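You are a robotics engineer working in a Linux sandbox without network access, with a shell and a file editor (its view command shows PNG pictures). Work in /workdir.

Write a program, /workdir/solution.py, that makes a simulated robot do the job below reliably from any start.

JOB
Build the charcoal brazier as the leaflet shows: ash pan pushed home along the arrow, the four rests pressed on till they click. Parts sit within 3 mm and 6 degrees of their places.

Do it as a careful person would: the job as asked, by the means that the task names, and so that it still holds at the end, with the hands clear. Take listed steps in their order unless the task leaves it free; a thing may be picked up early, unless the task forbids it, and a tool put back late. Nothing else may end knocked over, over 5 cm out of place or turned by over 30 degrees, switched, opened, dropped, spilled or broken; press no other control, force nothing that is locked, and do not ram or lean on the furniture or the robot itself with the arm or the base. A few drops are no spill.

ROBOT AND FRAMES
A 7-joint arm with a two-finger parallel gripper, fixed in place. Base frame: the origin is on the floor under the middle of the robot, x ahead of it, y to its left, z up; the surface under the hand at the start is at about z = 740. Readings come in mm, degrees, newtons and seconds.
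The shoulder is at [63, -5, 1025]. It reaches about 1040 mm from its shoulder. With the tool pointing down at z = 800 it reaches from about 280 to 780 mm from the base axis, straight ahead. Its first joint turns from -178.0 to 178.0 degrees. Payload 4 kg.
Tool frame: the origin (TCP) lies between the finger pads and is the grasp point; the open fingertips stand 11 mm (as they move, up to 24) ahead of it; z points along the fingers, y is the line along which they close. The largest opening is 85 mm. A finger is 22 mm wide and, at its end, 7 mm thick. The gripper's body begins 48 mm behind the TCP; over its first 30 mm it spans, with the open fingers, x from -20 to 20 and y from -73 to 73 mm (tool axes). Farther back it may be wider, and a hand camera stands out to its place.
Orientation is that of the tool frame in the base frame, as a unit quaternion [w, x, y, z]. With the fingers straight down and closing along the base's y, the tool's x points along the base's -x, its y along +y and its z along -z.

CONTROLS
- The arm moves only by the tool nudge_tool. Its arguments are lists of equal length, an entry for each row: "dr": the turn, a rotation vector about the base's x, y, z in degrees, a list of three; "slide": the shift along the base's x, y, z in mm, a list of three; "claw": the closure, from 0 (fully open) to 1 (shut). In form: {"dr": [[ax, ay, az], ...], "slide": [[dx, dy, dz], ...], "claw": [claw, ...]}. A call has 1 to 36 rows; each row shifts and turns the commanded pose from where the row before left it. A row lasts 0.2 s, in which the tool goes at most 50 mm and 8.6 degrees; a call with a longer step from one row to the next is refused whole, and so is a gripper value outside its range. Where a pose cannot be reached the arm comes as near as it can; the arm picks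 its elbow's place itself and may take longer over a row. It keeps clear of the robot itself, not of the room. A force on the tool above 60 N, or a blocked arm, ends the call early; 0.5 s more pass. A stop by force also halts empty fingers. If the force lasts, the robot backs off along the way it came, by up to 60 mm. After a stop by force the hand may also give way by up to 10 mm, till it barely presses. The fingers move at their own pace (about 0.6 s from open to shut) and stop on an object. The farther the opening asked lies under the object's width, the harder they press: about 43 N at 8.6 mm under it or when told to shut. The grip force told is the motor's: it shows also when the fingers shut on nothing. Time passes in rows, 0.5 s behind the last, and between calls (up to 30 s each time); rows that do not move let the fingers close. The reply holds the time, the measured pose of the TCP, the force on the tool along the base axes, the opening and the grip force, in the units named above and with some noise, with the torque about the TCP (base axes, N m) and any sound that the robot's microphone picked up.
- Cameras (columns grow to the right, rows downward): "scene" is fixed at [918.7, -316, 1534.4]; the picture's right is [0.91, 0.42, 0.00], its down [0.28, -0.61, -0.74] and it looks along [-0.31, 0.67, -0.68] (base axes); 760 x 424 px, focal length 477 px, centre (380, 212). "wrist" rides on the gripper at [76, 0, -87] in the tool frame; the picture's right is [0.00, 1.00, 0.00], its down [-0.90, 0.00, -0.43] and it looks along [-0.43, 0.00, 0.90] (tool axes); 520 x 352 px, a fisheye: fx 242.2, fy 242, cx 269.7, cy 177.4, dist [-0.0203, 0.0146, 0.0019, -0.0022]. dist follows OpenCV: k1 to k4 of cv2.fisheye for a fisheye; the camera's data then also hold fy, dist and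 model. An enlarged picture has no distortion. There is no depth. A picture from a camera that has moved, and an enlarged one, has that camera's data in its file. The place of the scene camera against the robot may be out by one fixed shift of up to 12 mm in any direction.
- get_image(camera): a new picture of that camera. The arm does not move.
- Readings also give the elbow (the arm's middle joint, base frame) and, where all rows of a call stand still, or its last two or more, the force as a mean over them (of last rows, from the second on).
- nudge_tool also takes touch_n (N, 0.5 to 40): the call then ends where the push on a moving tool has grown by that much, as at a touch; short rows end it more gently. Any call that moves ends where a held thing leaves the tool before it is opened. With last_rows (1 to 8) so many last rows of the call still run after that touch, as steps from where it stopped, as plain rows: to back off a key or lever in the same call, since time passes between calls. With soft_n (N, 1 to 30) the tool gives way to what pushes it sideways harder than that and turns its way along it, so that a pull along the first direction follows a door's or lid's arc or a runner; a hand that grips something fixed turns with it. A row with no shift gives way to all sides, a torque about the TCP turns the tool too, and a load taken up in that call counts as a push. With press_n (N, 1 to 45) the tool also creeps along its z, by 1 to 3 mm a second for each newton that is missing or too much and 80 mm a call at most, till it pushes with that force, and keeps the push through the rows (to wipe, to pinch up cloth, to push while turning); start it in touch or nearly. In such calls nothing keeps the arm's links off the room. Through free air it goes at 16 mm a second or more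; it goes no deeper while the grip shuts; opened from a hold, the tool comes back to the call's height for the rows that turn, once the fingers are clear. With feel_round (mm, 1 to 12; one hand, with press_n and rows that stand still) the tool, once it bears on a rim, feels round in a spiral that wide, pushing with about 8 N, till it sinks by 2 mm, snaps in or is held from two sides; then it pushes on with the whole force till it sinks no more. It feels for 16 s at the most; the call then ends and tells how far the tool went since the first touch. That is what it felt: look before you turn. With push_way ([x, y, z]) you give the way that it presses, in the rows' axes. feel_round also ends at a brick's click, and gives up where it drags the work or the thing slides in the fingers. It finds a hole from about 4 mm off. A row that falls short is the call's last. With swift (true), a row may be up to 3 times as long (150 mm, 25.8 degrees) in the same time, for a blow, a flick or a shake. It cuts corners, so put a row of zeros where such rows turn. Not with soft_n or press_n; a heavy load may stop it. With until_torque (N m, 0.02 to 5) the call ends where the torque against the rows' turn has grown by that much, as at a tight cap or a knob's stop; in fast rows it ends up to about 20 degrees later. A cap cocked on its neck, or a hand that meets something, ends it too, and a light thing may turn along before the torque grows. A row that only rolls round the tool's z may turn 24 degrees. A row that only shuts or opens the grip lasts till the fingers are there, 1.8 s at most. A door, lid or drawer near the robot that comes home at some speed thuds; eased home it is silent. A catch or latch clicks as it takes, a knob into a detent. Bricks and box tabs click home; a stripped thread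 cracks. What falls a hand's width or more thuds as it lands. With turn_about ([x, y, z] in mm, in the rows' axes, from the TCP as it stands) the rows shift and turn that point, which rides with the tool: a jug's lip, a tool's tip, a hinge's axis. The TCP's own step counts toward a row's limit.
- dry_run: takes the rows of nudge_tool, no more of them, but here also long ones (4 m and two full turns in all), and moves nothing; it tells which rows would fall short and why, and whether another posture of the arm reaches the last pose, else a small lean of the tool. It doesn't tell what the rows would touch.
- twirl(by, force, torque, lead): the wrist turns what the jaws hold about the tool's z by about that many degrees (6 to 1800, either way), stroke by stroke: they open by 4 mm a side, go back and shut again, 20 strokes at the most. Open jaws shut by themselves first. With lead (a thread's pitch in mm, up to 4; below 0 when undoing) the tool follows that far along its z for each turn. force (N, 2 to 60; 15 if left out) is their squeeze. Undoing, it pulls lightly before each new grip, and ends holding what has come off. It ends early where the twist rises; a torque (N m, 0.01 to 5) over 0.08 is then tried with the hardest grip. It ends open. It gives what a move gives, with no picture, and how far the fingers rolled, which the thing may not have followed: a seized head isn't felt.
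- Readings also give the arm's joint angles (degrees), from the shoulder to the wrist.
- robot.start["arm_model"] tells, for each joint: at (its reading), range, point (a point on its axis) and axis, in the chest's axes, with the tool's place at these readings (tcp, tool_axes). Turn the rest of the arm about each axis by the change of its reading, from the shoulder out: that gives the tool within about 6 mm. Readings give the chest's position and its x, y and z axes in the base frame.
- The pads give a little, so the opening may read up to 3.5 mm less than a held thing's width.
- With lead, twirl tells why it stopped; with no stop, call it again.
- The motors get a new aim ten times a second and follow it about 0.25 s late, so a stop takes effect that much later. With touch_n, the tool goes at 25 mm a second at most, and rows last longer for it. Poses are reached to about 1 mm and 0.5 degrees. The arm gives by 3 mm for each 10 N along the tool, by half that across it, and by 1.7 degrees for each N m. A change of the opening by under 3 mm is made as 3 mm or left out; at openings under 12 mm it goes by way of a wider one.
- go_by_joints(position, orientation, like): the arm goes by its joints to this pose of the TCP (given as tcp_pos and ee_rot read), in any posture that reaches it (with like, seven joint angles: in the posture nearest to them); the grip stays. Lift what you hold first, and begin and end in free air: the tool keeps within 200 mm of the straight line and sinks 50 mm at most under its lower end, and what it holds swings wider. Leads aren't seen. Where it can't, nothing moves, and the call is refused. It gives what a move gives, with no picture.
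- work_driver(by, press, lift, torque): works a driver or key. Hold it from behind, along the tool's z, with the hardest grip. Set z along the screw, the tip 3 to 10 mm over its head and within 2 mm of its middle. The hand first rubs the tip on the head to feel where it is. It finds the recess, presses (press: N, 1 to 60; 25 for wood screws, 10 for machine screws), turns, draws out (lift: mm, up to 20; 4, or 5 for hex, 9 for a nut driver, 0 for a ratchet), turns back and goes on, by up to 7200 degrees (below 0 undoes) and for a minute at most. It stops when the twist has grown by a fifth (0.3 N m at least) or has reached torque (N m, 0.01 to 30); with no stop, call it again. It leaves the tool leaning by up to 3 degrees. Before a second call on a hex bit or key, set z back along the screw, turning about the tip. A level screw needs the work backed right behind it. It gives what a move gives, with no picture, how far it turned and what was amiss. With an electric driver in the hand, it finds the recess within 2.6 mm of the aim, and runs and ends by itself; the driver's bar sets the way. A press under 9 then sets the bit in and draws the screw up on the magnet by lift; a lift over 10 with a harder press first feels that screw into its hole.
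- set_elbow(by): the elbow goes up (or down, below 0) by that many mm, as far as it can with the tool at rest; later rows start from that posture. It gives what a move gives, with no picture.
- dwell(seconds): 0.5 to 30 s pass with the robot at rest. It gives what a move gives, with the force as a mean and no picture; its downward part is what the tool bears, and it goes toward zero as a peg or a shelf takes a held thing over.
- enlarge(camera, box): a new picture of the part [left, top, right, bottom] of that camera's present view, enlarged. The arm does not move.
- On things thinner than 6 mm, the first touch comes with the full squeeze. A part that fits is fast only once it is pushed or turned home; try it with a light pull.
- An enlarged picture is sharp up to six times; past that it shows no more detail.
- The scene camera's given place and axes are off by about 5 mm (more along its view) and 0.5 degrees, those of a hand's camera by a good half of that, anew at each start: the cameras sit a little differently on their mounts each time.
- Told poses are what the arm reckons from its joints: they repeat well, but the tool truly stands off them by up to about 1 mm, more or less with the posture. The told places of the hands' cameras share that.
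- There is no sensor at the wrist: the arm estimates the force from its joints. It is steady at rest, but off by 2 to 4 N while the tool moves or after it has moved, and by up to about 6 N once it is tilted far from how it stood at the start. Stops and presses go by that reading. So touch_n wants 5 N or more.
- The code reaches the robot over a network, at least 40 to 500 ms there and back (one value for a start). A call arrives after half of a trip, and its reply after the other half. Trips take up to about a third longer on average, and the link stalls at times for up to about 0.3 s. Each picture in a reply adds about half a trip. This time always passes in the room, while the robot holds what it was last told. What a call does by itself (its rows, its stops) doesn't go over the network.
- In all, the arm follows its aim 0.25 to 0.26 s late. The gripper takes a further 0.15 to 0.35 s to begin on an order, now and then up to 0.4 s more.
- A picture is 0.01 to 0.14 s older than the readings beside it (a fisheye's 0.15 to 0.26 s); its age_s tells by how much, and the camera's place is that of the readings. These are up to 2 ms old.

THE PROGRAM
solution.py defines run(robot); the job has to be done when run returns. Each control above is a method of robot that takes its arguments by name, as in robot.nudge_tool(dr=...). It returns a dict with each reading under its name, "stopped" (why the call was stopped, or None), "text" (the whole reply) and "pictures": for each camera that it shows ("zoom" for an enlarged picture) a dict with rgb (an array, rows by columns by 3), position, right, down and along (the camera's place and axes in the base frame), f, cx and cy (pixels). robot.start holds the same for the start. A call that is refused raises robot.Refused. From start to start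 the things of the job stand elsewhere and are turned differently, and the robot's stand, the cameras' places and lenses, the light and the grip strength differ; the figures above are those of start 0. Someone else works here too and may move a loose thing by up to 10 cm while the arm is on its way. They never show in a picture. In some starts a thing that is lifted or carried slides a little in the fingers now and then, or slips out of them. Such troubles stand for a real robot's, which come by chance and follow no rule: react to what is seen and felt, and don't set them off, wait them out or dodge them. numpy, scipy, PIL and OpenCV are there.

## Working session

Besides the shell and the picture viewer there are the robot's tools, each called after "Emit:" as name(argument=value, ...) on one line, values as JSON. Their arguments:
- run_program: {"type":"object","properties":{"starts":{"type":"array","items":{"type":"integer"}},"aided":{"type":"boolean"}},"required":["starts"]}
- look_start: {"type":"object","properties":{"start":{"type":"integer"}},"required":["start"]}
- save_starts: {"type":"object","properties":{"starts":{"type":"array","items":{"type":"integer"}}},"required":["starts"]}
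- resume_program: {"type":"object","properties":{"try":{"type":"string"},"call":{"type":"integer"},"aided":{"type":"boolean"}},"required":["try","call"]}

Start 0 reads:
time_s: 0.0
tcp_pos: [382.0, 238.0, 1115.1]
ee_rot: [0.0, 0.0, 1.0, 0.0]
contact_force: [0.0, 0.0, 0.0]
ft_torque: [0.0, 0.0, 0.0]
finger_gap: 85.1
gripper_force: 0.1
joint angles: [29.4, 12.2, -8.9, 80.1, 1.9, 87.8, 141.8]
elbow: [139.0, 38.1, 1436.0]
chest position: [0.1, 0.1, 1024.7]
chest axes: [[1.0, 0.0, 0.0], [0.0, 1.0, 0.0], [0.0, 0.0, 1.0]]
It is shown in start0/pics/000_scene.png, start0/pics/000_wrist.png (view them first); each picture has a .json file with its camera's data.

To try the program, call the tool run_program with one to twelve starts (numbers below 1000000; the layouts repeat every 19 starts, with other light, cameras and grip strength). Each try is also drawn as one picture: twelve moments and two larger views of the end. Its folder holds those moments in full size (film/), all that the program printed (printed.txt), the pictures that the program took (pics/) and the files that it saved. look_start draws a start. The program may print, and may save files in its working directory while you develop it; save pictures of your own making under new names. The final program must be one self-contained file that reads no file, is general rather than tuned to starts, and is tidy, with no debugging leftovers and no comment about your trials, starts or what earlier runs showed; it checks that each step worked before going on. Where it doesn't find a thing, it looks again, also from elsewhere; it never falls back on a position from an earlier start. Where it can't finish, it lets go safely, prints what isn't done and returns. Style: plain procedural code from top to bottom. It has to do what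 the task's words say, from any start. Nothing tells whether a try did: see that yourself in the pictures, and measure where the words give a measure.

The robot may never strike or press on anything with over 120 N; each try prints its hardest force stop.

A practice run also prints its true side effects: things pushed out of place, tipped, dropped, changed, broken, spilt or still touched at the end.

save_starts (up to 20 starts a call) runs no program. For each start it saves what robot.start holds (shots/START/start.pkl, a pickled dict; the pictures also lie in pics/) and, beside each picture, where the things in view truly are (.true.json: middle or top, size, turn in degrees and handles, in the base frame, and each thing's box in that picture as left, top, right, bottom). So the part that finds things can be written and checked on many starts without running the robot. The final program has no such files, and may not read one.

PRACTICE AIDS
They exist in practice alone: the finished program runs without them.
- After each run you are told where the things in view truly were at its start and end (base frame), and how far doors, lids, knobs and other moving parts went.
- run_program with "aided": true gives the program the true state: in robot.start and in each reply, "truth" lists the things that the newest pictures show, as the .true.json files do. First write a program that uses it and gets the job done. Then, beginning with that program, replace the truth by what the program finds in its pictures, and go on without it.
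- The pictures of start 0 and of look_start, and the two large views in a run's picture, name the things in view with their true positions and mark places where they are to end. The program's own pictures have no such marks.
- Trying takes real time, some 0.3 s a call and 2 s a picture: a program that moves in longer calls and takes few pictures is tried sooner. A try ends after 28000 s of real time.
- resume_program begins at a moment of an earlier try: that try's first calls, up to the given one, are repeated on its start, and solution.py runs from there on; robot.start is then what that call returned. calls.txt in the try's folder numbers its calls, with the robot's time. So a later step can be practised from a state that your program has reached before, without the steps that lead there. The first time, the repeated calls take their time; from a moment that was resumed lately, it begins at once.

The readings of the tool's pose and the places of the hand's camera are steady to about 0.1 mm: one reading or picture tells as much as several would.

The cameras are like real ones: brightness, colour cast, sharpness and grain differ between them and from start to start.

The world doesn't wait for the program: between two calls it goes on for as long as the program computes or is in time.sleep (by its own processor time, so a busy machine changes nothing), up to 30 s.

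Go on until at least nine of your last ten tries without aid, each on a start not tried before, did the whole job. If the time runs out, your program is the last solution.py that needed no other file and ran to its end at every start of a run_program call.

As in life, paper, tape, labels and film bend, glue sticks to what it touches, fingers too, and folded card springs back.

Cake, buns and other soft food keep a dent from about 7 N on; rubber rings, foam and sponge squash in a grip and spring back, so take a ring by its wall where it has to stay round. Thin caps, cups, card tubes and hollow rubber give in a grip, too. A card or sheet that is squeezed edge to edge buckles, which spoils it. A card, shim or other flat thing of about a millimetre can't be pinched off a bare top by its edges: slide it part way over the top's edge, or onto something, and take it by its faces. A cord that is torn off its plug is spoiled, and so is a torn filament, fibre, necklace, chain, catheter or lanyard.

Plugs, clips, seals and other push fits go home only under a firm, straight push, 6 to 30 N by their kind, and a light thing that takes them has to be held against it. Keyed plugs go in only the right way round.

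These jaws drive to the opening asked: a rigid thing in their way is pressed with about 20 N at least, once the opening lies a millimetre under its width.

```bash
cd /workdir; ls -laR . | head -50; cat start0/pics/*.json; nproc; python3 -V
```

```text
.:
total 16
drwxr-xr-x  4 agent agent 4096 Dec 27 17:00 .
drwxr-xr-x 22 root  root  4096 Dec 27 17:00 ..
drwxr-xr-x  2 agent agent 4096 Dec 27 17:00 pics
drwxr-xr-x  3 agent agent 4096 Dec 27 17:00 start0

./pics:
total 8
drwxr-xr-x 2 agent agent 4096 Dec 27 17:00 .
drwxr-xr-x 4 agent agent 4096 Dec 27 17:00 ..

./start0:
total 12
drwxr-xr-x 3 agent agent 4096 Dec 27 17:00 .
drwxr-xr-x 4 agent agent 4096 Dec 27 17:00 ..
drwxr-xr-x 2 agent agent 4096 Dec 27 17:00 pics

./start0/pics:
total 776
drwxr-xr-x 2 agent agent   4096 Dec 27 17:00 .
drwxr-xr-x 3 agent agent   4096 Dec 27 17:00 ..
-rw-r--r-- 1 agent agent    195 Jan  1  1970 000_scene.json
-rw-r--r-- 1 agent agent 495856 Jan  1  1970 000_scene.png
-rw-r--r-- 1 agent agent    266 Jan  1  1970 000_wrist.json
-rw-r--r-- 1 agent agent 278418 Jan  1  1970 000_wrist.png
{"position": [918.7, -316.0, 1534.4], "right": [0.9097, 0.4153, 0.0], "down": [0.2807, -0.6149, -0.737], "along": [-0.3061, 0.6704, -0.6759], "f": 477.2, "cx": 380.0, "cy": 212.0, "age_s": 0.091}{"position": [306.4, 236.9, 1201.6], "right": [0.001, 1.0, 0.0005], "down": [0.9034, -0.0012, 0.4288], "along": [0.4288, 0.0, -0.9034], "f": 242.2, "cx": 269.7, "cy": 177.4, "fy": 242.0, "dist": [-0.0203, 0.0146, 0.0019, -0.0022], "model": "fisheye", "age_s": 0.208}2
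Python 3.13.15
```

View /workdir/start0/pics/000_scene.png

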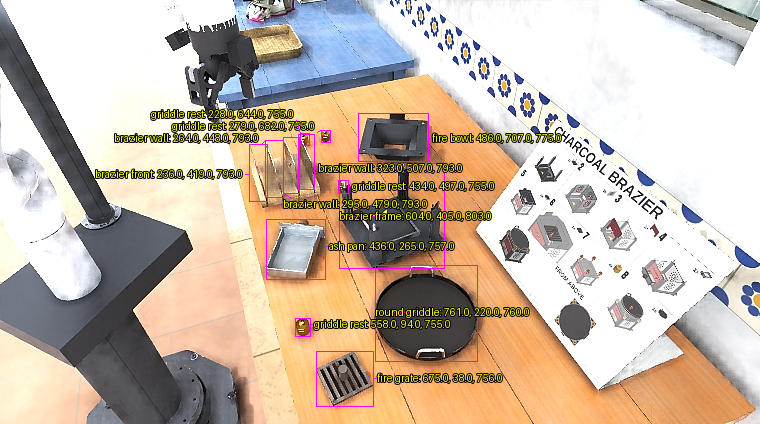

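View /workdir/start0/pics/000_wrist.png

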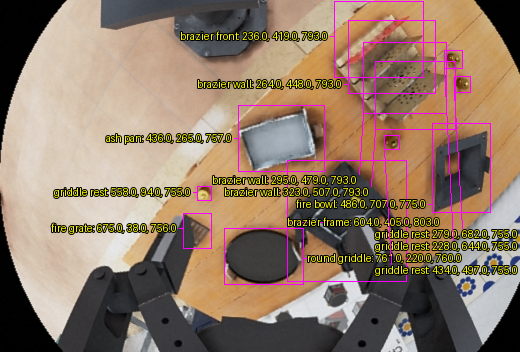

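Emit:
save_starts(starts=[0,1,2,3,4,5,6,7,8,9,10,11,12,13,14,15,16,17,18])

```text
shots/0: start.pkl, pics/000_scene.true.json, pics/000_wrist.true.json
shots/1: start.pkl, pics/000_scene.true.json, pics/000_wrist.true.json
shots/2: start.pkl, pics/000_scene.true.json, pics/000_wrist.true.json
shots/3: start.pkl, pics/000_scene.true.json, pics/000_wrist.true.json
shots/4: start.pkl, pics/000_scene.true.json, pics/000_wrist.true.json
shots/5: start.pkl, pics/000_scene.true.json, pics/000_wrist.true.json
shots/6: start.pkl, pics/000_scene.true.json, pics/000_wrist.true.json
shots/7: start.pkl, pics/000_scene.true.json, pics/000_wrist.true.json
shots/8: start.pkl, pics/000_scene.true.json, pics/000_wrist.true.json
shots/9: start.pkl, pics/000_scene.true.json, pics/000_wrist.true.json
shots/10: start.pkl, pics/000_scene.true.json, pics/000_wrist.true.json
shots/11: start.pkl, pics/000_scene.true.json, pics/000_wrist.true.json
shots/12: start.pkl, pics/000_scene.true.json, pics/000_wrist.true.json
shots/13: start.pkl, pics/000_scene.true.json, pics/000_wrist.true.json
shots/14: start.pkl, pics/000_scene.true.json, pics/000_wrist.true.json
shots/15: start.pkl, pics/000_scene.true.json, pics/000_wrist.true.json
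shots/16: start.pkl, pics/000_scene.true.json, pics/000_wrist.true.json
shots/17: start.pkl, pics/000_scene.true.json, pics/000_wrist.true.json
shots/18: start.pkl, pics/000_scene.true.json, pics/000_wrist.true.json
```

```bash
cd /workdir; cat > solution.py <<'E'
import pickle
def run(robot):
    print(robot.start.keys())
    print(robot.start['text'])
    print(robot.start['arm_model'])
    print(robot.start.get('truth'))
    for b in ([470,110,760,400],[480,130,620,260],[560,150,720,280],[520,240,680,380],[330,160,460,280],[240,120,345,220],[255,200,345,290],[345,100,440,175],[300,335,390,415],[280,305,325,345],[365,255,490,370]):
        r=robot.enlarge(camera='scene',box=b)
        print(r['text'], r['pictures']['zoom']['rgb'].shape, {k:v for k,v in r['pictures']['zoom'].items() if k!='rgb'})
E
```

```text
(no output)
```

Emit:
run_program(starts=[0], aided=true)

```text
start 0: the program ran to its end; ended at 2 s after 11 calls; force stops 0; side effects: none; picture: runs/002_start0/film.png
truly, at the start (base frame, mm): brazier frame middle [604.0, 405.0, 803.0], turned -129.0 degrees; brazier front middle [236.0, 419.0, 793.0], turned -45.0 degrees; brazier wall middle [264.0, 448.0, 793.0], turned -45.0 degrees; brazier wall middle [295.0, 479.0, 793.0], turned -45.0 degrees; brazier wall middle [323.0, 507.0, 793.0], turned -45.0 degrees; ash pan middle [436.0, 265.0, 757.0], turned -163.0 degrees; fire bowl middle [486.0, 707.0, 775.0], turned 108.0 degrees; fire grate middle [675.0, 38.0, 756.0], turned 53.0 degrees; round griddle middle [761.0, 220.0, 760.0], turned -64.0 degrees; griddle rest middle [279.0, 682.0, 755.0], turned 168.0 degrees; griddle rest middle [228.0, 644.0, 755.0], turned -14.0 degrees; griddle rest middle [434.0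, 497.0, 755.0], turned -117.0 degrees; griddle rest middle [558.0, 94.0, 755.0], turned 9.0 degrees
truly, at the end (base frame, mm): brazier frame middle [604.0, 405.0, 803.0], turned -129.0 degrees; brazier front middle [236.0, 419.0, 793.0], turned -45.0 degrees; brazier wall middle [264.0, 448.0, 793.0], turned -45.0 degrees; brazier wall middle [295.0, 479.0, 793.0], turned -45.0 degrees; brazier wall middle [323.0, 507.0, 793.0], turned -45.0 degrees; ash pan middle [436.0, 265.0, 757.0], turned -163.0 degrees; fire bowl middle [486.0, 707.0, 775.0], turned 108.0 degrees; fire grate middle [675.0, 38.0, 756.0], turned 53.0 degrees; round griddle middle [761.0, 220.0, 760.0], turned -64.0 degrees; griddle rest middle [279.0, 682.0, 755.0], turned 168.0 degrees; griddle rest middle [228.0, 644.0, 755.0], turned -14.0 degrees; griddle rest middle [434.0, 497.0, 755.0], turned -117.0 degrees; griddle rest middle [558.0, 94.0, 755.0], turned 9.0 degrees
4153, 0.    ]), 'down': array([ 0.2807, -0.6149, -0.737 ]), 'along': array([-0.3061,  0.6704, -0.6759]), 'f': 1556.5, 'cx': -468.0, 'cy': 202.2, 'age_s': 0.095}
3.03 times; it has an f, cx and cy of its own (424, 760, 3) {'position': array([ 918.7, -316. , 1534.4]), 'right': array([0.9097, 0.4153, 0.    ]), 'down': array([ 0.2807, -0.6149, -0.737 ]), 'along': array([-0.3061,  0.6704, -0.6759]), 'f': 1445.3, 'cx': -286.3, 'cy': -84.8, 'age_s': 0.079}
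3.53 times; it has an f, cx and cy of its own (424, 760, 3) {'position': array([ 918.7, -316. , 1534.4]), 'right': array([0.9097, 0.4153, 0.    ]), 'down': array([ 0.2807, -0.6149, -0.737 ]), 'along': array([-0.3061,  0.6704, -0.6759]), 'f': 1686.2, 'cx': 327.0, 'cy': 183.7, 'age_s': 0.096}
4.24 times; it has an f, cx and cy of its own (424, 760, 3) {'position': array([ 918.7, -316. , 1534.4]), 'right': array([0.9097, 0.4153, 0.    ]), 'down': array([ 0.2807, -0.6149, -0.737 ]), 'along': array([-0.3061,  0.6704, -0.6759]), 'f': 2023.5, 'cx': 751.0, 'cy': 390.1, 'age_s': 0.09}
4.71 times; it has an f, cx and cy of its own (424, 760, 3) {'position': array([ 918.7, -316. , 1534.4]), 'right': array([0.9097, 0.4153, 0.    ]), 'down': array([ 0.2807, -0.6149, -0.737 ]), 'along': array([-0.3061,  0.6704, -0.6759]), 'f': 2248.3, 'cx': 756.9, 'cy': 56.5, 'age_s': 0.096}
5.65 times; it has an f, cx and cy of its own (424, 760, 3) {'position': array([ 918.7, -316. , 1534.4]), 'right': array([0.9097, 0.4153, 0.    ]), 'down': array([ 0.2807, -0.6149, -0.737 ]), 'along': array([-0.3061,  0.6704, -0.6759]), 'f': 2697.9, 'cx': 309.3, 'cy': 633.2, 'age_s': 0.09}
5.30 times; it has an f, cx and cy of its own (424, 760, 3) {'position': array([ 918.7, -316. , 1534.4]), 'right': array([0.9097, 0.4153, 0.    ]), 'down': array([ 0.2807, -0.6149, -0.737 ]), 'along': array([-0.3061,  0.6704, -0.6759]), 'f': 2529.3, 'cx': 565.5, 'cy': -651.9, 'age_s': 0.097}
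10.60 times; it has an f, cx and cy of its own (424, 760, 3) {'position': array([ 918.7, -316. , 1534.4]), 'right': array([0.9097, 0.4153, 0.    ]), 'down': array([ 0.2807, -0.6149, -0.737 ]), 'along': array([-0.3061,  0.6704, -0.6759]), 'f': 5058.6, 'cx': 1201.5, 'cy': -985.8, 'age_s': 0.081}
3.69 times; it has an f, cx and cy of its own (424, 760, 3) {'position': array([ 918.7, -316. , 1534.4]), 'right': array([0.9097, 0.4153, 0.    ]), 'down': array([ 0.2807, -0.6149, -0.737 ]), 'along': array([-0.3061,  0.6704, -0.6759]), 'f': 1759.5, 'cx': 204.9, 'cy': -158.5, 'age_s': 0.075}
```

```bash
cd /workdir; ls -R runs; cat runs/002_start0/printed.txt | head -30; cat shots/0/pics/000_scene.true.json; cat runs/002_start0/calls.txt
```

```text
runs:
002_start0

runs/002_start0:
calls.txt
film
film.png
pics
printed.txt
solution.py

runs/002_start0/film:
00_0s.png
01_0s.png
02_0s.png
03_0s.png
04_0s.png
05_0s.png
06_2s.png
07_2s.png
08_2s.png
09_2s.png
10_2s.png
11_2s.png

runs/002_start0/pics:
000_scene.json
000_scene.png
000_wrist.json
000_wrist.png
001_zoom.json
001_zoom.png
002_zoom.json
002_zoom.png
003_zoom.json
003_zoom.png
004_zoom.json
004_zoom.png
005_zoom.json
005_zoom.png
006_zoom.json
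006_zoom.png
007_zoom.json
007_zoom.png
008_zoom.json
008_zoom.png
009_zoom.json
009_zoom.png
010_zoom.json
010_zoom.png
011_zoom.json
011_zoom.png
dict_keys(['stopped', 'text', 'time_s', 'tcp_pos', 'ee_rot', 'contact_force', 'ft_torque', 'finger_gap', 'gripper_force', 'joint angles', 'elbow', 'chest position', 'chest axes', 'truth', 'pictures', 'arm_model'])
time_s: 0.0
tcp_pos: [382.0, 238.0, 1115.1]
ee_rot: [0.0, 0.0, 1.0, 0.0]
contact_force: [0.0, 0.0, 0.0]
ft_torque: [0.0, 0.0, 0.0]
finger_gap: 85.1
gripper_force: 0.1
joint angles: [29.4, 12.2, -8.9, 80.1, 1.9, 87.8, 141.8]
elbow: [139.0, 38.1, 1436.0]
chest position: [0.1, 0.1, 1024.7]
chest axes: [[1.0, 0.0, 0.0], [0.0, 1.0, 0.0], [0.0, 0.0, 1.0]]
{'at': [29.41, 12.2, -8.89, 80.14, 1.86, 87.78, 141.84], 'range': [[-175.0, 175.0], [-126.0, 126.0], [-175.0, 175.0], [2.0, 145.0], [-175.0, 175.0], [-117.0, 117.0], [-175.0, 175.0]], 'point': [[60.0, 0.0, -128.4], [62.6, -4.7, 0.0], [104.5, 11.6, 205.6], [139.3, 38.4, 411.5], [299.1, 172.1, 403.7], [382.2, 237.7, 399.6], [382.1, 237.9, 232.2]], 'axis': [[0.0, 0.0, 1.0], [-0.491, 0.8712, 0.0], [-0.1841, -0.1037, -0.9774], [-0.6166, 0.7866, 0.0326], [-0.7856, -0.6175, 0.0384], [-0.6179, 0.7862, 0.0003], [-0.0001, -0.0004, 1.0]], 'slides': [False, False, False, False, False, False, False], 'tcp': [382.1, 238.0, 90.1], 'tool_axes': [[-1.0, 0.0, -0.0001], [0.0, 1.0, 0.0004], [0.0001, 0.0004, -1.0]]}
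[{'name': 'brazier frame', 'centre': [604.0, 405.0, 803.0], 'size': [180.0, 180.0, 126.0], 'yaw': -129.0, 'tilt': 0, 'foot_top_z': [740.0, 866.0]}, {'name': 'brazier front', 'centre': [236.0, 419.0, 793.0], 'size': [136.0, 2.0, 90.0], 'yaw': -45.0, 'tilt': 2, 'foot_top_z': [748.0, 838.0]}, {'name': 'brazier wall', 'centre': [264.0, 448.0, 793.0], 'size': [136.0, 2.0, 90.0], 'yaw': -45.0, 'tilt': 2, 'foot_top_z': [748.0, 838.0]}, {'name': 'brazier wall', 'centre': [295.0, 479.0, 793.0], 'size': [136.0, 2.0, 90.0], 'yaw': -45.0, 'tilt': 2, 'foot_top_z': [748.0, 838.0]}, {'name': 'brazier wall', 'centre': [323.0, 507.0, 793.0], 'size': [136.0, 2.0, 90.0], 'yaw': -45.0, 'tilt': 2, 'foot_top_z': [748.0, 838.0]}, {'name': 'ash pan', 'centre': [436.0, 265.0, 757.0], 'size': [106.0, 153.0, 35.0], 'yaw': -163.0, 'tilt': 0, 'foot_top_z': [740.0, 775.0]}, {'name': 'fire bowl', 'centre': [486.0, 707.0, 775.0], 'size': [176.0, 176.0, 70.0], 'yaw': 108.0, 'tilt': 0, 'foot_top_z': [740.0, 810.0]}, {'name': 'fire grate', 'centre': [675.0, 38.0, 756.0], 'size': [76.0, 76.0, 32.0], 'yaw': 53.0, 'tilt': 0, 'foot_top_z': [740.0, 772.0]}, {'name': 'round griddle', 'centre': [761.0, 220.0, 760.0], 'size': [202.0, 198.0, 40.0], 'yaw': -64.0, 'tilt': 0, 'foot_top_z': [740.0, 780.0]}, {'name': 'griddle rest', 'centre': [279.0, 682.0, 755.0], 'size': [26.0, 26.0, 31.0], 'yaw': 168.0, 'tilt': 0, 'foot_top_z': [740.0, 771.0]}, {'name': 'griddle rest', 'centre': [228.0, 644.0, 755.0], 'size': [26.0, 26.0, 31.0], 'yaw': -14.0, 'tilt': 0, 'foot_top_z': [740.0, 771.0]}, {'name': 'griddle rest', 'centre': [434.0, 497.0, 755.0], 'size': [26.0, 26.0, 31.0], 'yaw': -117.0, 'tilt': 0, 'foot_top_z': [740.0, 771.0]}, {'name': 'griddle rest', 'centre': [558.0, 94.0, 755.0], 'size': [26.0, 26.0, 31.0], 'yaw': 9.0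, 'tilt': 0, 'foot_top_z': [740.0, 771.0]}]
1.46 times; it has an f, cx and cy of its own (424, 760, 3) {'position': array([ 918.7, -316. , 1534.4]), 'right': array([0.9097, 0.4153, 0.    ]), 'down': array([ 0.2807, -0.6149, -0.737 ]), 'along': array([-0.3061,  0.6704, -0.6759]), 'f': 697.7, 'cx': 204.4, 'cy': 149.1, 'age_s': 0.095}
3.26 times; it has an f, cx and cy of its own (424, 760, 3) {'position': array([ 918.7, -316. , 1534.4]), 'right': array([0.9097, 0.4153, 0.    ]), 'down': array([ 0.2807, -0.6149, -0.737 ]), 'along': array([-0.3061,  0.6704, -0.6759]), 'f': 1556.5, 'cx': -174.5, 'cy': 267.4, 'age_s': 0.078}
3.26 times; it has an f, cx and cy of its own (424, 760, 3) {'position': array([ 918.7, -316. , 1534.4]), 'right': array([0.9097, 0.4153, 0.    ]), 'down': array([ 0.2807, -0.6149, -0.737 ]), 'along': array([-0.3061,  0.6704, -0.6759]), 'f': 1556.5, 'cx': -468.0, 'cy': 202.2, 'age_s': 0.095}
3.03 times; it has an f, cx and cy of its own (424, 760, 3) {'position': array([ 918.7, -316. , 1534.4]), 'right': array([0.9097, 0.4153, 0.    ]), 'down': array([ 0.2807, -0.6149, -0.737 ]), 'along': array([-0.3061,  0.6704, -0.6759]), 'f': 1445.3, 'cx': -286.3, 'cy': -84.8, 'age_s': 0.079}
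3.53 times; it has an f, cx and cy of its own (424, 760, 3) {'position': array([ 918.7, -316. , 1534.4]), 'right': array([0.9097, 0.4153, 0.    ]), 'down': array([ 0.2807, -0.6149, -0.737 ]), 'along': array([-0.3061,  0.6704, -0.6759]), 'f': 1686.2, 'cx': 327.0, 'cy': 183.7, 'age_s': 0.096}
4.24 times; it has an f, cx and cy of its own (424, 760, 3) {'position': array([ 918.7, -316. , 1534.4]), 'right': array([0.9097, 0.4153, 0.    ]), 'down': array([ 0.2807, -0.6149, -0.737 ]), 'along': array([-0.3061,  0.6704, -0.6759]), 'f': 2023.5, 'cx': 751.0, 'cy': 390.1, 'age_s': 0.09}
4.71 times; it has an f, cx and cy of its own (424, 760, 3) {'position': array([ 918.7, -316. , 1534.4]), 'right': array([0.9097, 0.4153, 0.    ]), 'down': array([ 0.2807, -0.6149, -0.737 ]), 'along': array([-0.3061,  0.6704, -0.6759]), 'f': 2248.3, 'cx': 756.9, 'cy': 56.5, 'age_s': 0.096}
5.65 times; it has an f, cx and cy of its own (424, 760, 3) {'position': array([ 918.7, -316. , 1534.4]), 'right': array([0.9097, 0.4153, 0.    ]), 'down': array([ 0.2807, -0.6149, -0.737 ]), 'along': array([-0.3061,  0.6704, -0.6759]), 'f': 2697.9, 'cx': 309.3, 'cy': 633.2, 'age_s': 0.09}
5.30 times; it has an f, cx and cy of its own (424, 760, 3) {'position': array([ 918.7, -316. , 1534.4]), 'right': array([0.9097, 0.4153, 0.    ]), 'down': array([ 0.2807, -0.6149, -0.737 ]), 'along': array([-0.3061,  0.6704, -0.6759]), 'f': 2529.3, 'cx': 565.5, 'cy': -651.9, 'age_s': 0.097}
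10.60 times; it has an f, cx and cy of its own (424, 760, 3) {'position': array([ 918.7, -316. , 1534.4]), 'right': array([0.9097, 0.4153, 0.    ]), 'down': array([ 0.2807, -0.6149, -0.737 ]), 'along': array([-0.3061,  0.6704, -0.6759]), 'f': 5058.6, 'cx': 1201.5, 'cy': -985.8, 'age_s': 0.081}
3.69 times; it has an f, cx and cy of its own (424, 760, 3) {'position': array([ 918.7, -316. , 1534.4]), 'right': array([0.9097, 0.4153, 0.    ]), 'down': array([ 0.2807, -0.6149, -0.737 ]), 'along': array([-0.3061,  0.6704, -0.6759]), 'f': 1759.5, 'cx': 204.9, 'cy': -158.5, 'age_s': 0.075}
{"time_s": 0.0, "things": [{"name": "brazier frame", "centre": [604.0, 405.0, 803.0], "size": [180.0, 180.0, 126.0], "yaw": -129.0, "tilt": 0, "foot_top_z": [740.0, 866.0], "box": [339, 163, 444, 268]}, {"name": "brazier front", "centre": [236.0, 419.0, 793.0], "size": [136.0, 2.0, 90.0], "yaw": -45.0, "tilt": 2, "foot_top_z": [748.0, 838.0], "box": [249, 144, 267, 201]}, {"name": "brazier wall", "centre": [264.0, 448.0, 793.0], "size": [136.0, 2.0, 90.0], "yaw": -45.0, "tilt": 2, "foot_top_z": [748.0, 838.0], "box": [265, 140, 283, 197]}, {"name": "brazier wall", "centre": [295.0, 479.0, 793.0], "size": [136.0, 2.0, 90.0], "yaw": -45.0, "tilt": 2, "foot_top_z": [748.0, 838.0], "box": [283, 137, 299, 193]}, {"name": "brazier wall", "centre": [323.0, 507.0, 793.0], "size": [136.0, 2.0, 90.0], "yaw": -45.0, "tilt": 2, "foot_top_z": [748.0, 838.0], "box": [298, 134, 314, 189]}, {"name": "ash pan", "centre": [436.0, 265.0, 757.0], "size": [106.0, 153.0, 35.0], "yaw": -163.0, "tilt": 0, "foot_top_z": [740.0, 775.0], "box": [266, 219, 325, 279]}, {"name": "fire bowl", "centre": [486.0, 707.0, 775.0], "size": [176.0, 176.0, 70.0], "yaw": 108.0, "tilt": 0, "foot_top_z": [740.0, 810.0], "box": [358, 113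, 428, 161]}, {"name": "fire grate", "centre": [675.0, 38.0, 756.0], "size": [76.0, 76.0, 32.0], "yaw": 53.0, "tilt": 0, "foot_top_z": [740.0, 772.0], "box": [316, 351, 373, 406]}, {"name": "round griddle", "centre": [761.0, 220.0, 760.0], "size": [202.0, 198.0, 40.0], "yaw": -64.0, "tilt": 0, "foot_top_z": [740.0, 780.0], "box": [375, 265, 477, 361]}, {"name": "griddle rest", "centre": [279.0, 682.0, 755.0], "size": [26.0, 26.0, 31.0], "yaw": 168.0, "tilt": 0, "foot_top_z": [740.0, 771.0], "box": [321, 130, 330, 142]}, {"name": "griddle rest", "centre": [228.0, 644.0, 755.0], "size": [26.0, 26.0, 31.0], "yaw": -14.0, "tilt": 0, "foot_top_z": [740.0, 771.0], "box": [300, 133, 309, 145]}, {"name": "griddle rest", "centre": [434.0, 497.0, 755.0], "size": [26.0, 26.0, 31.0], "yaw": -117.0, "tilt": 0, "foot_top_z": [740.0, 771.0], "box": [338, 180, 348, 193]}, {"name": "griddle rest", "centre": [558.0, 94.0, 755.0], "size": [26.0, 26.0, 31.0], "yaw": 9.0, "tilt": 0, "foot_top_z": [740.0, 771.0], "box": [295, 318, 310, 336]}]}1 0.1 s enlarge
2 0.2 s enlarge
3 0.4 s enlarge
4 0.5 s enlarge
5 0.7 s enlarge
6 0.8 s enlarge
7 1.0 s enlarge
8 1.1 s enlarge
9 1.3 s enlarge
10 1.4 s enlarge
11 1.6 s enlarge
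```

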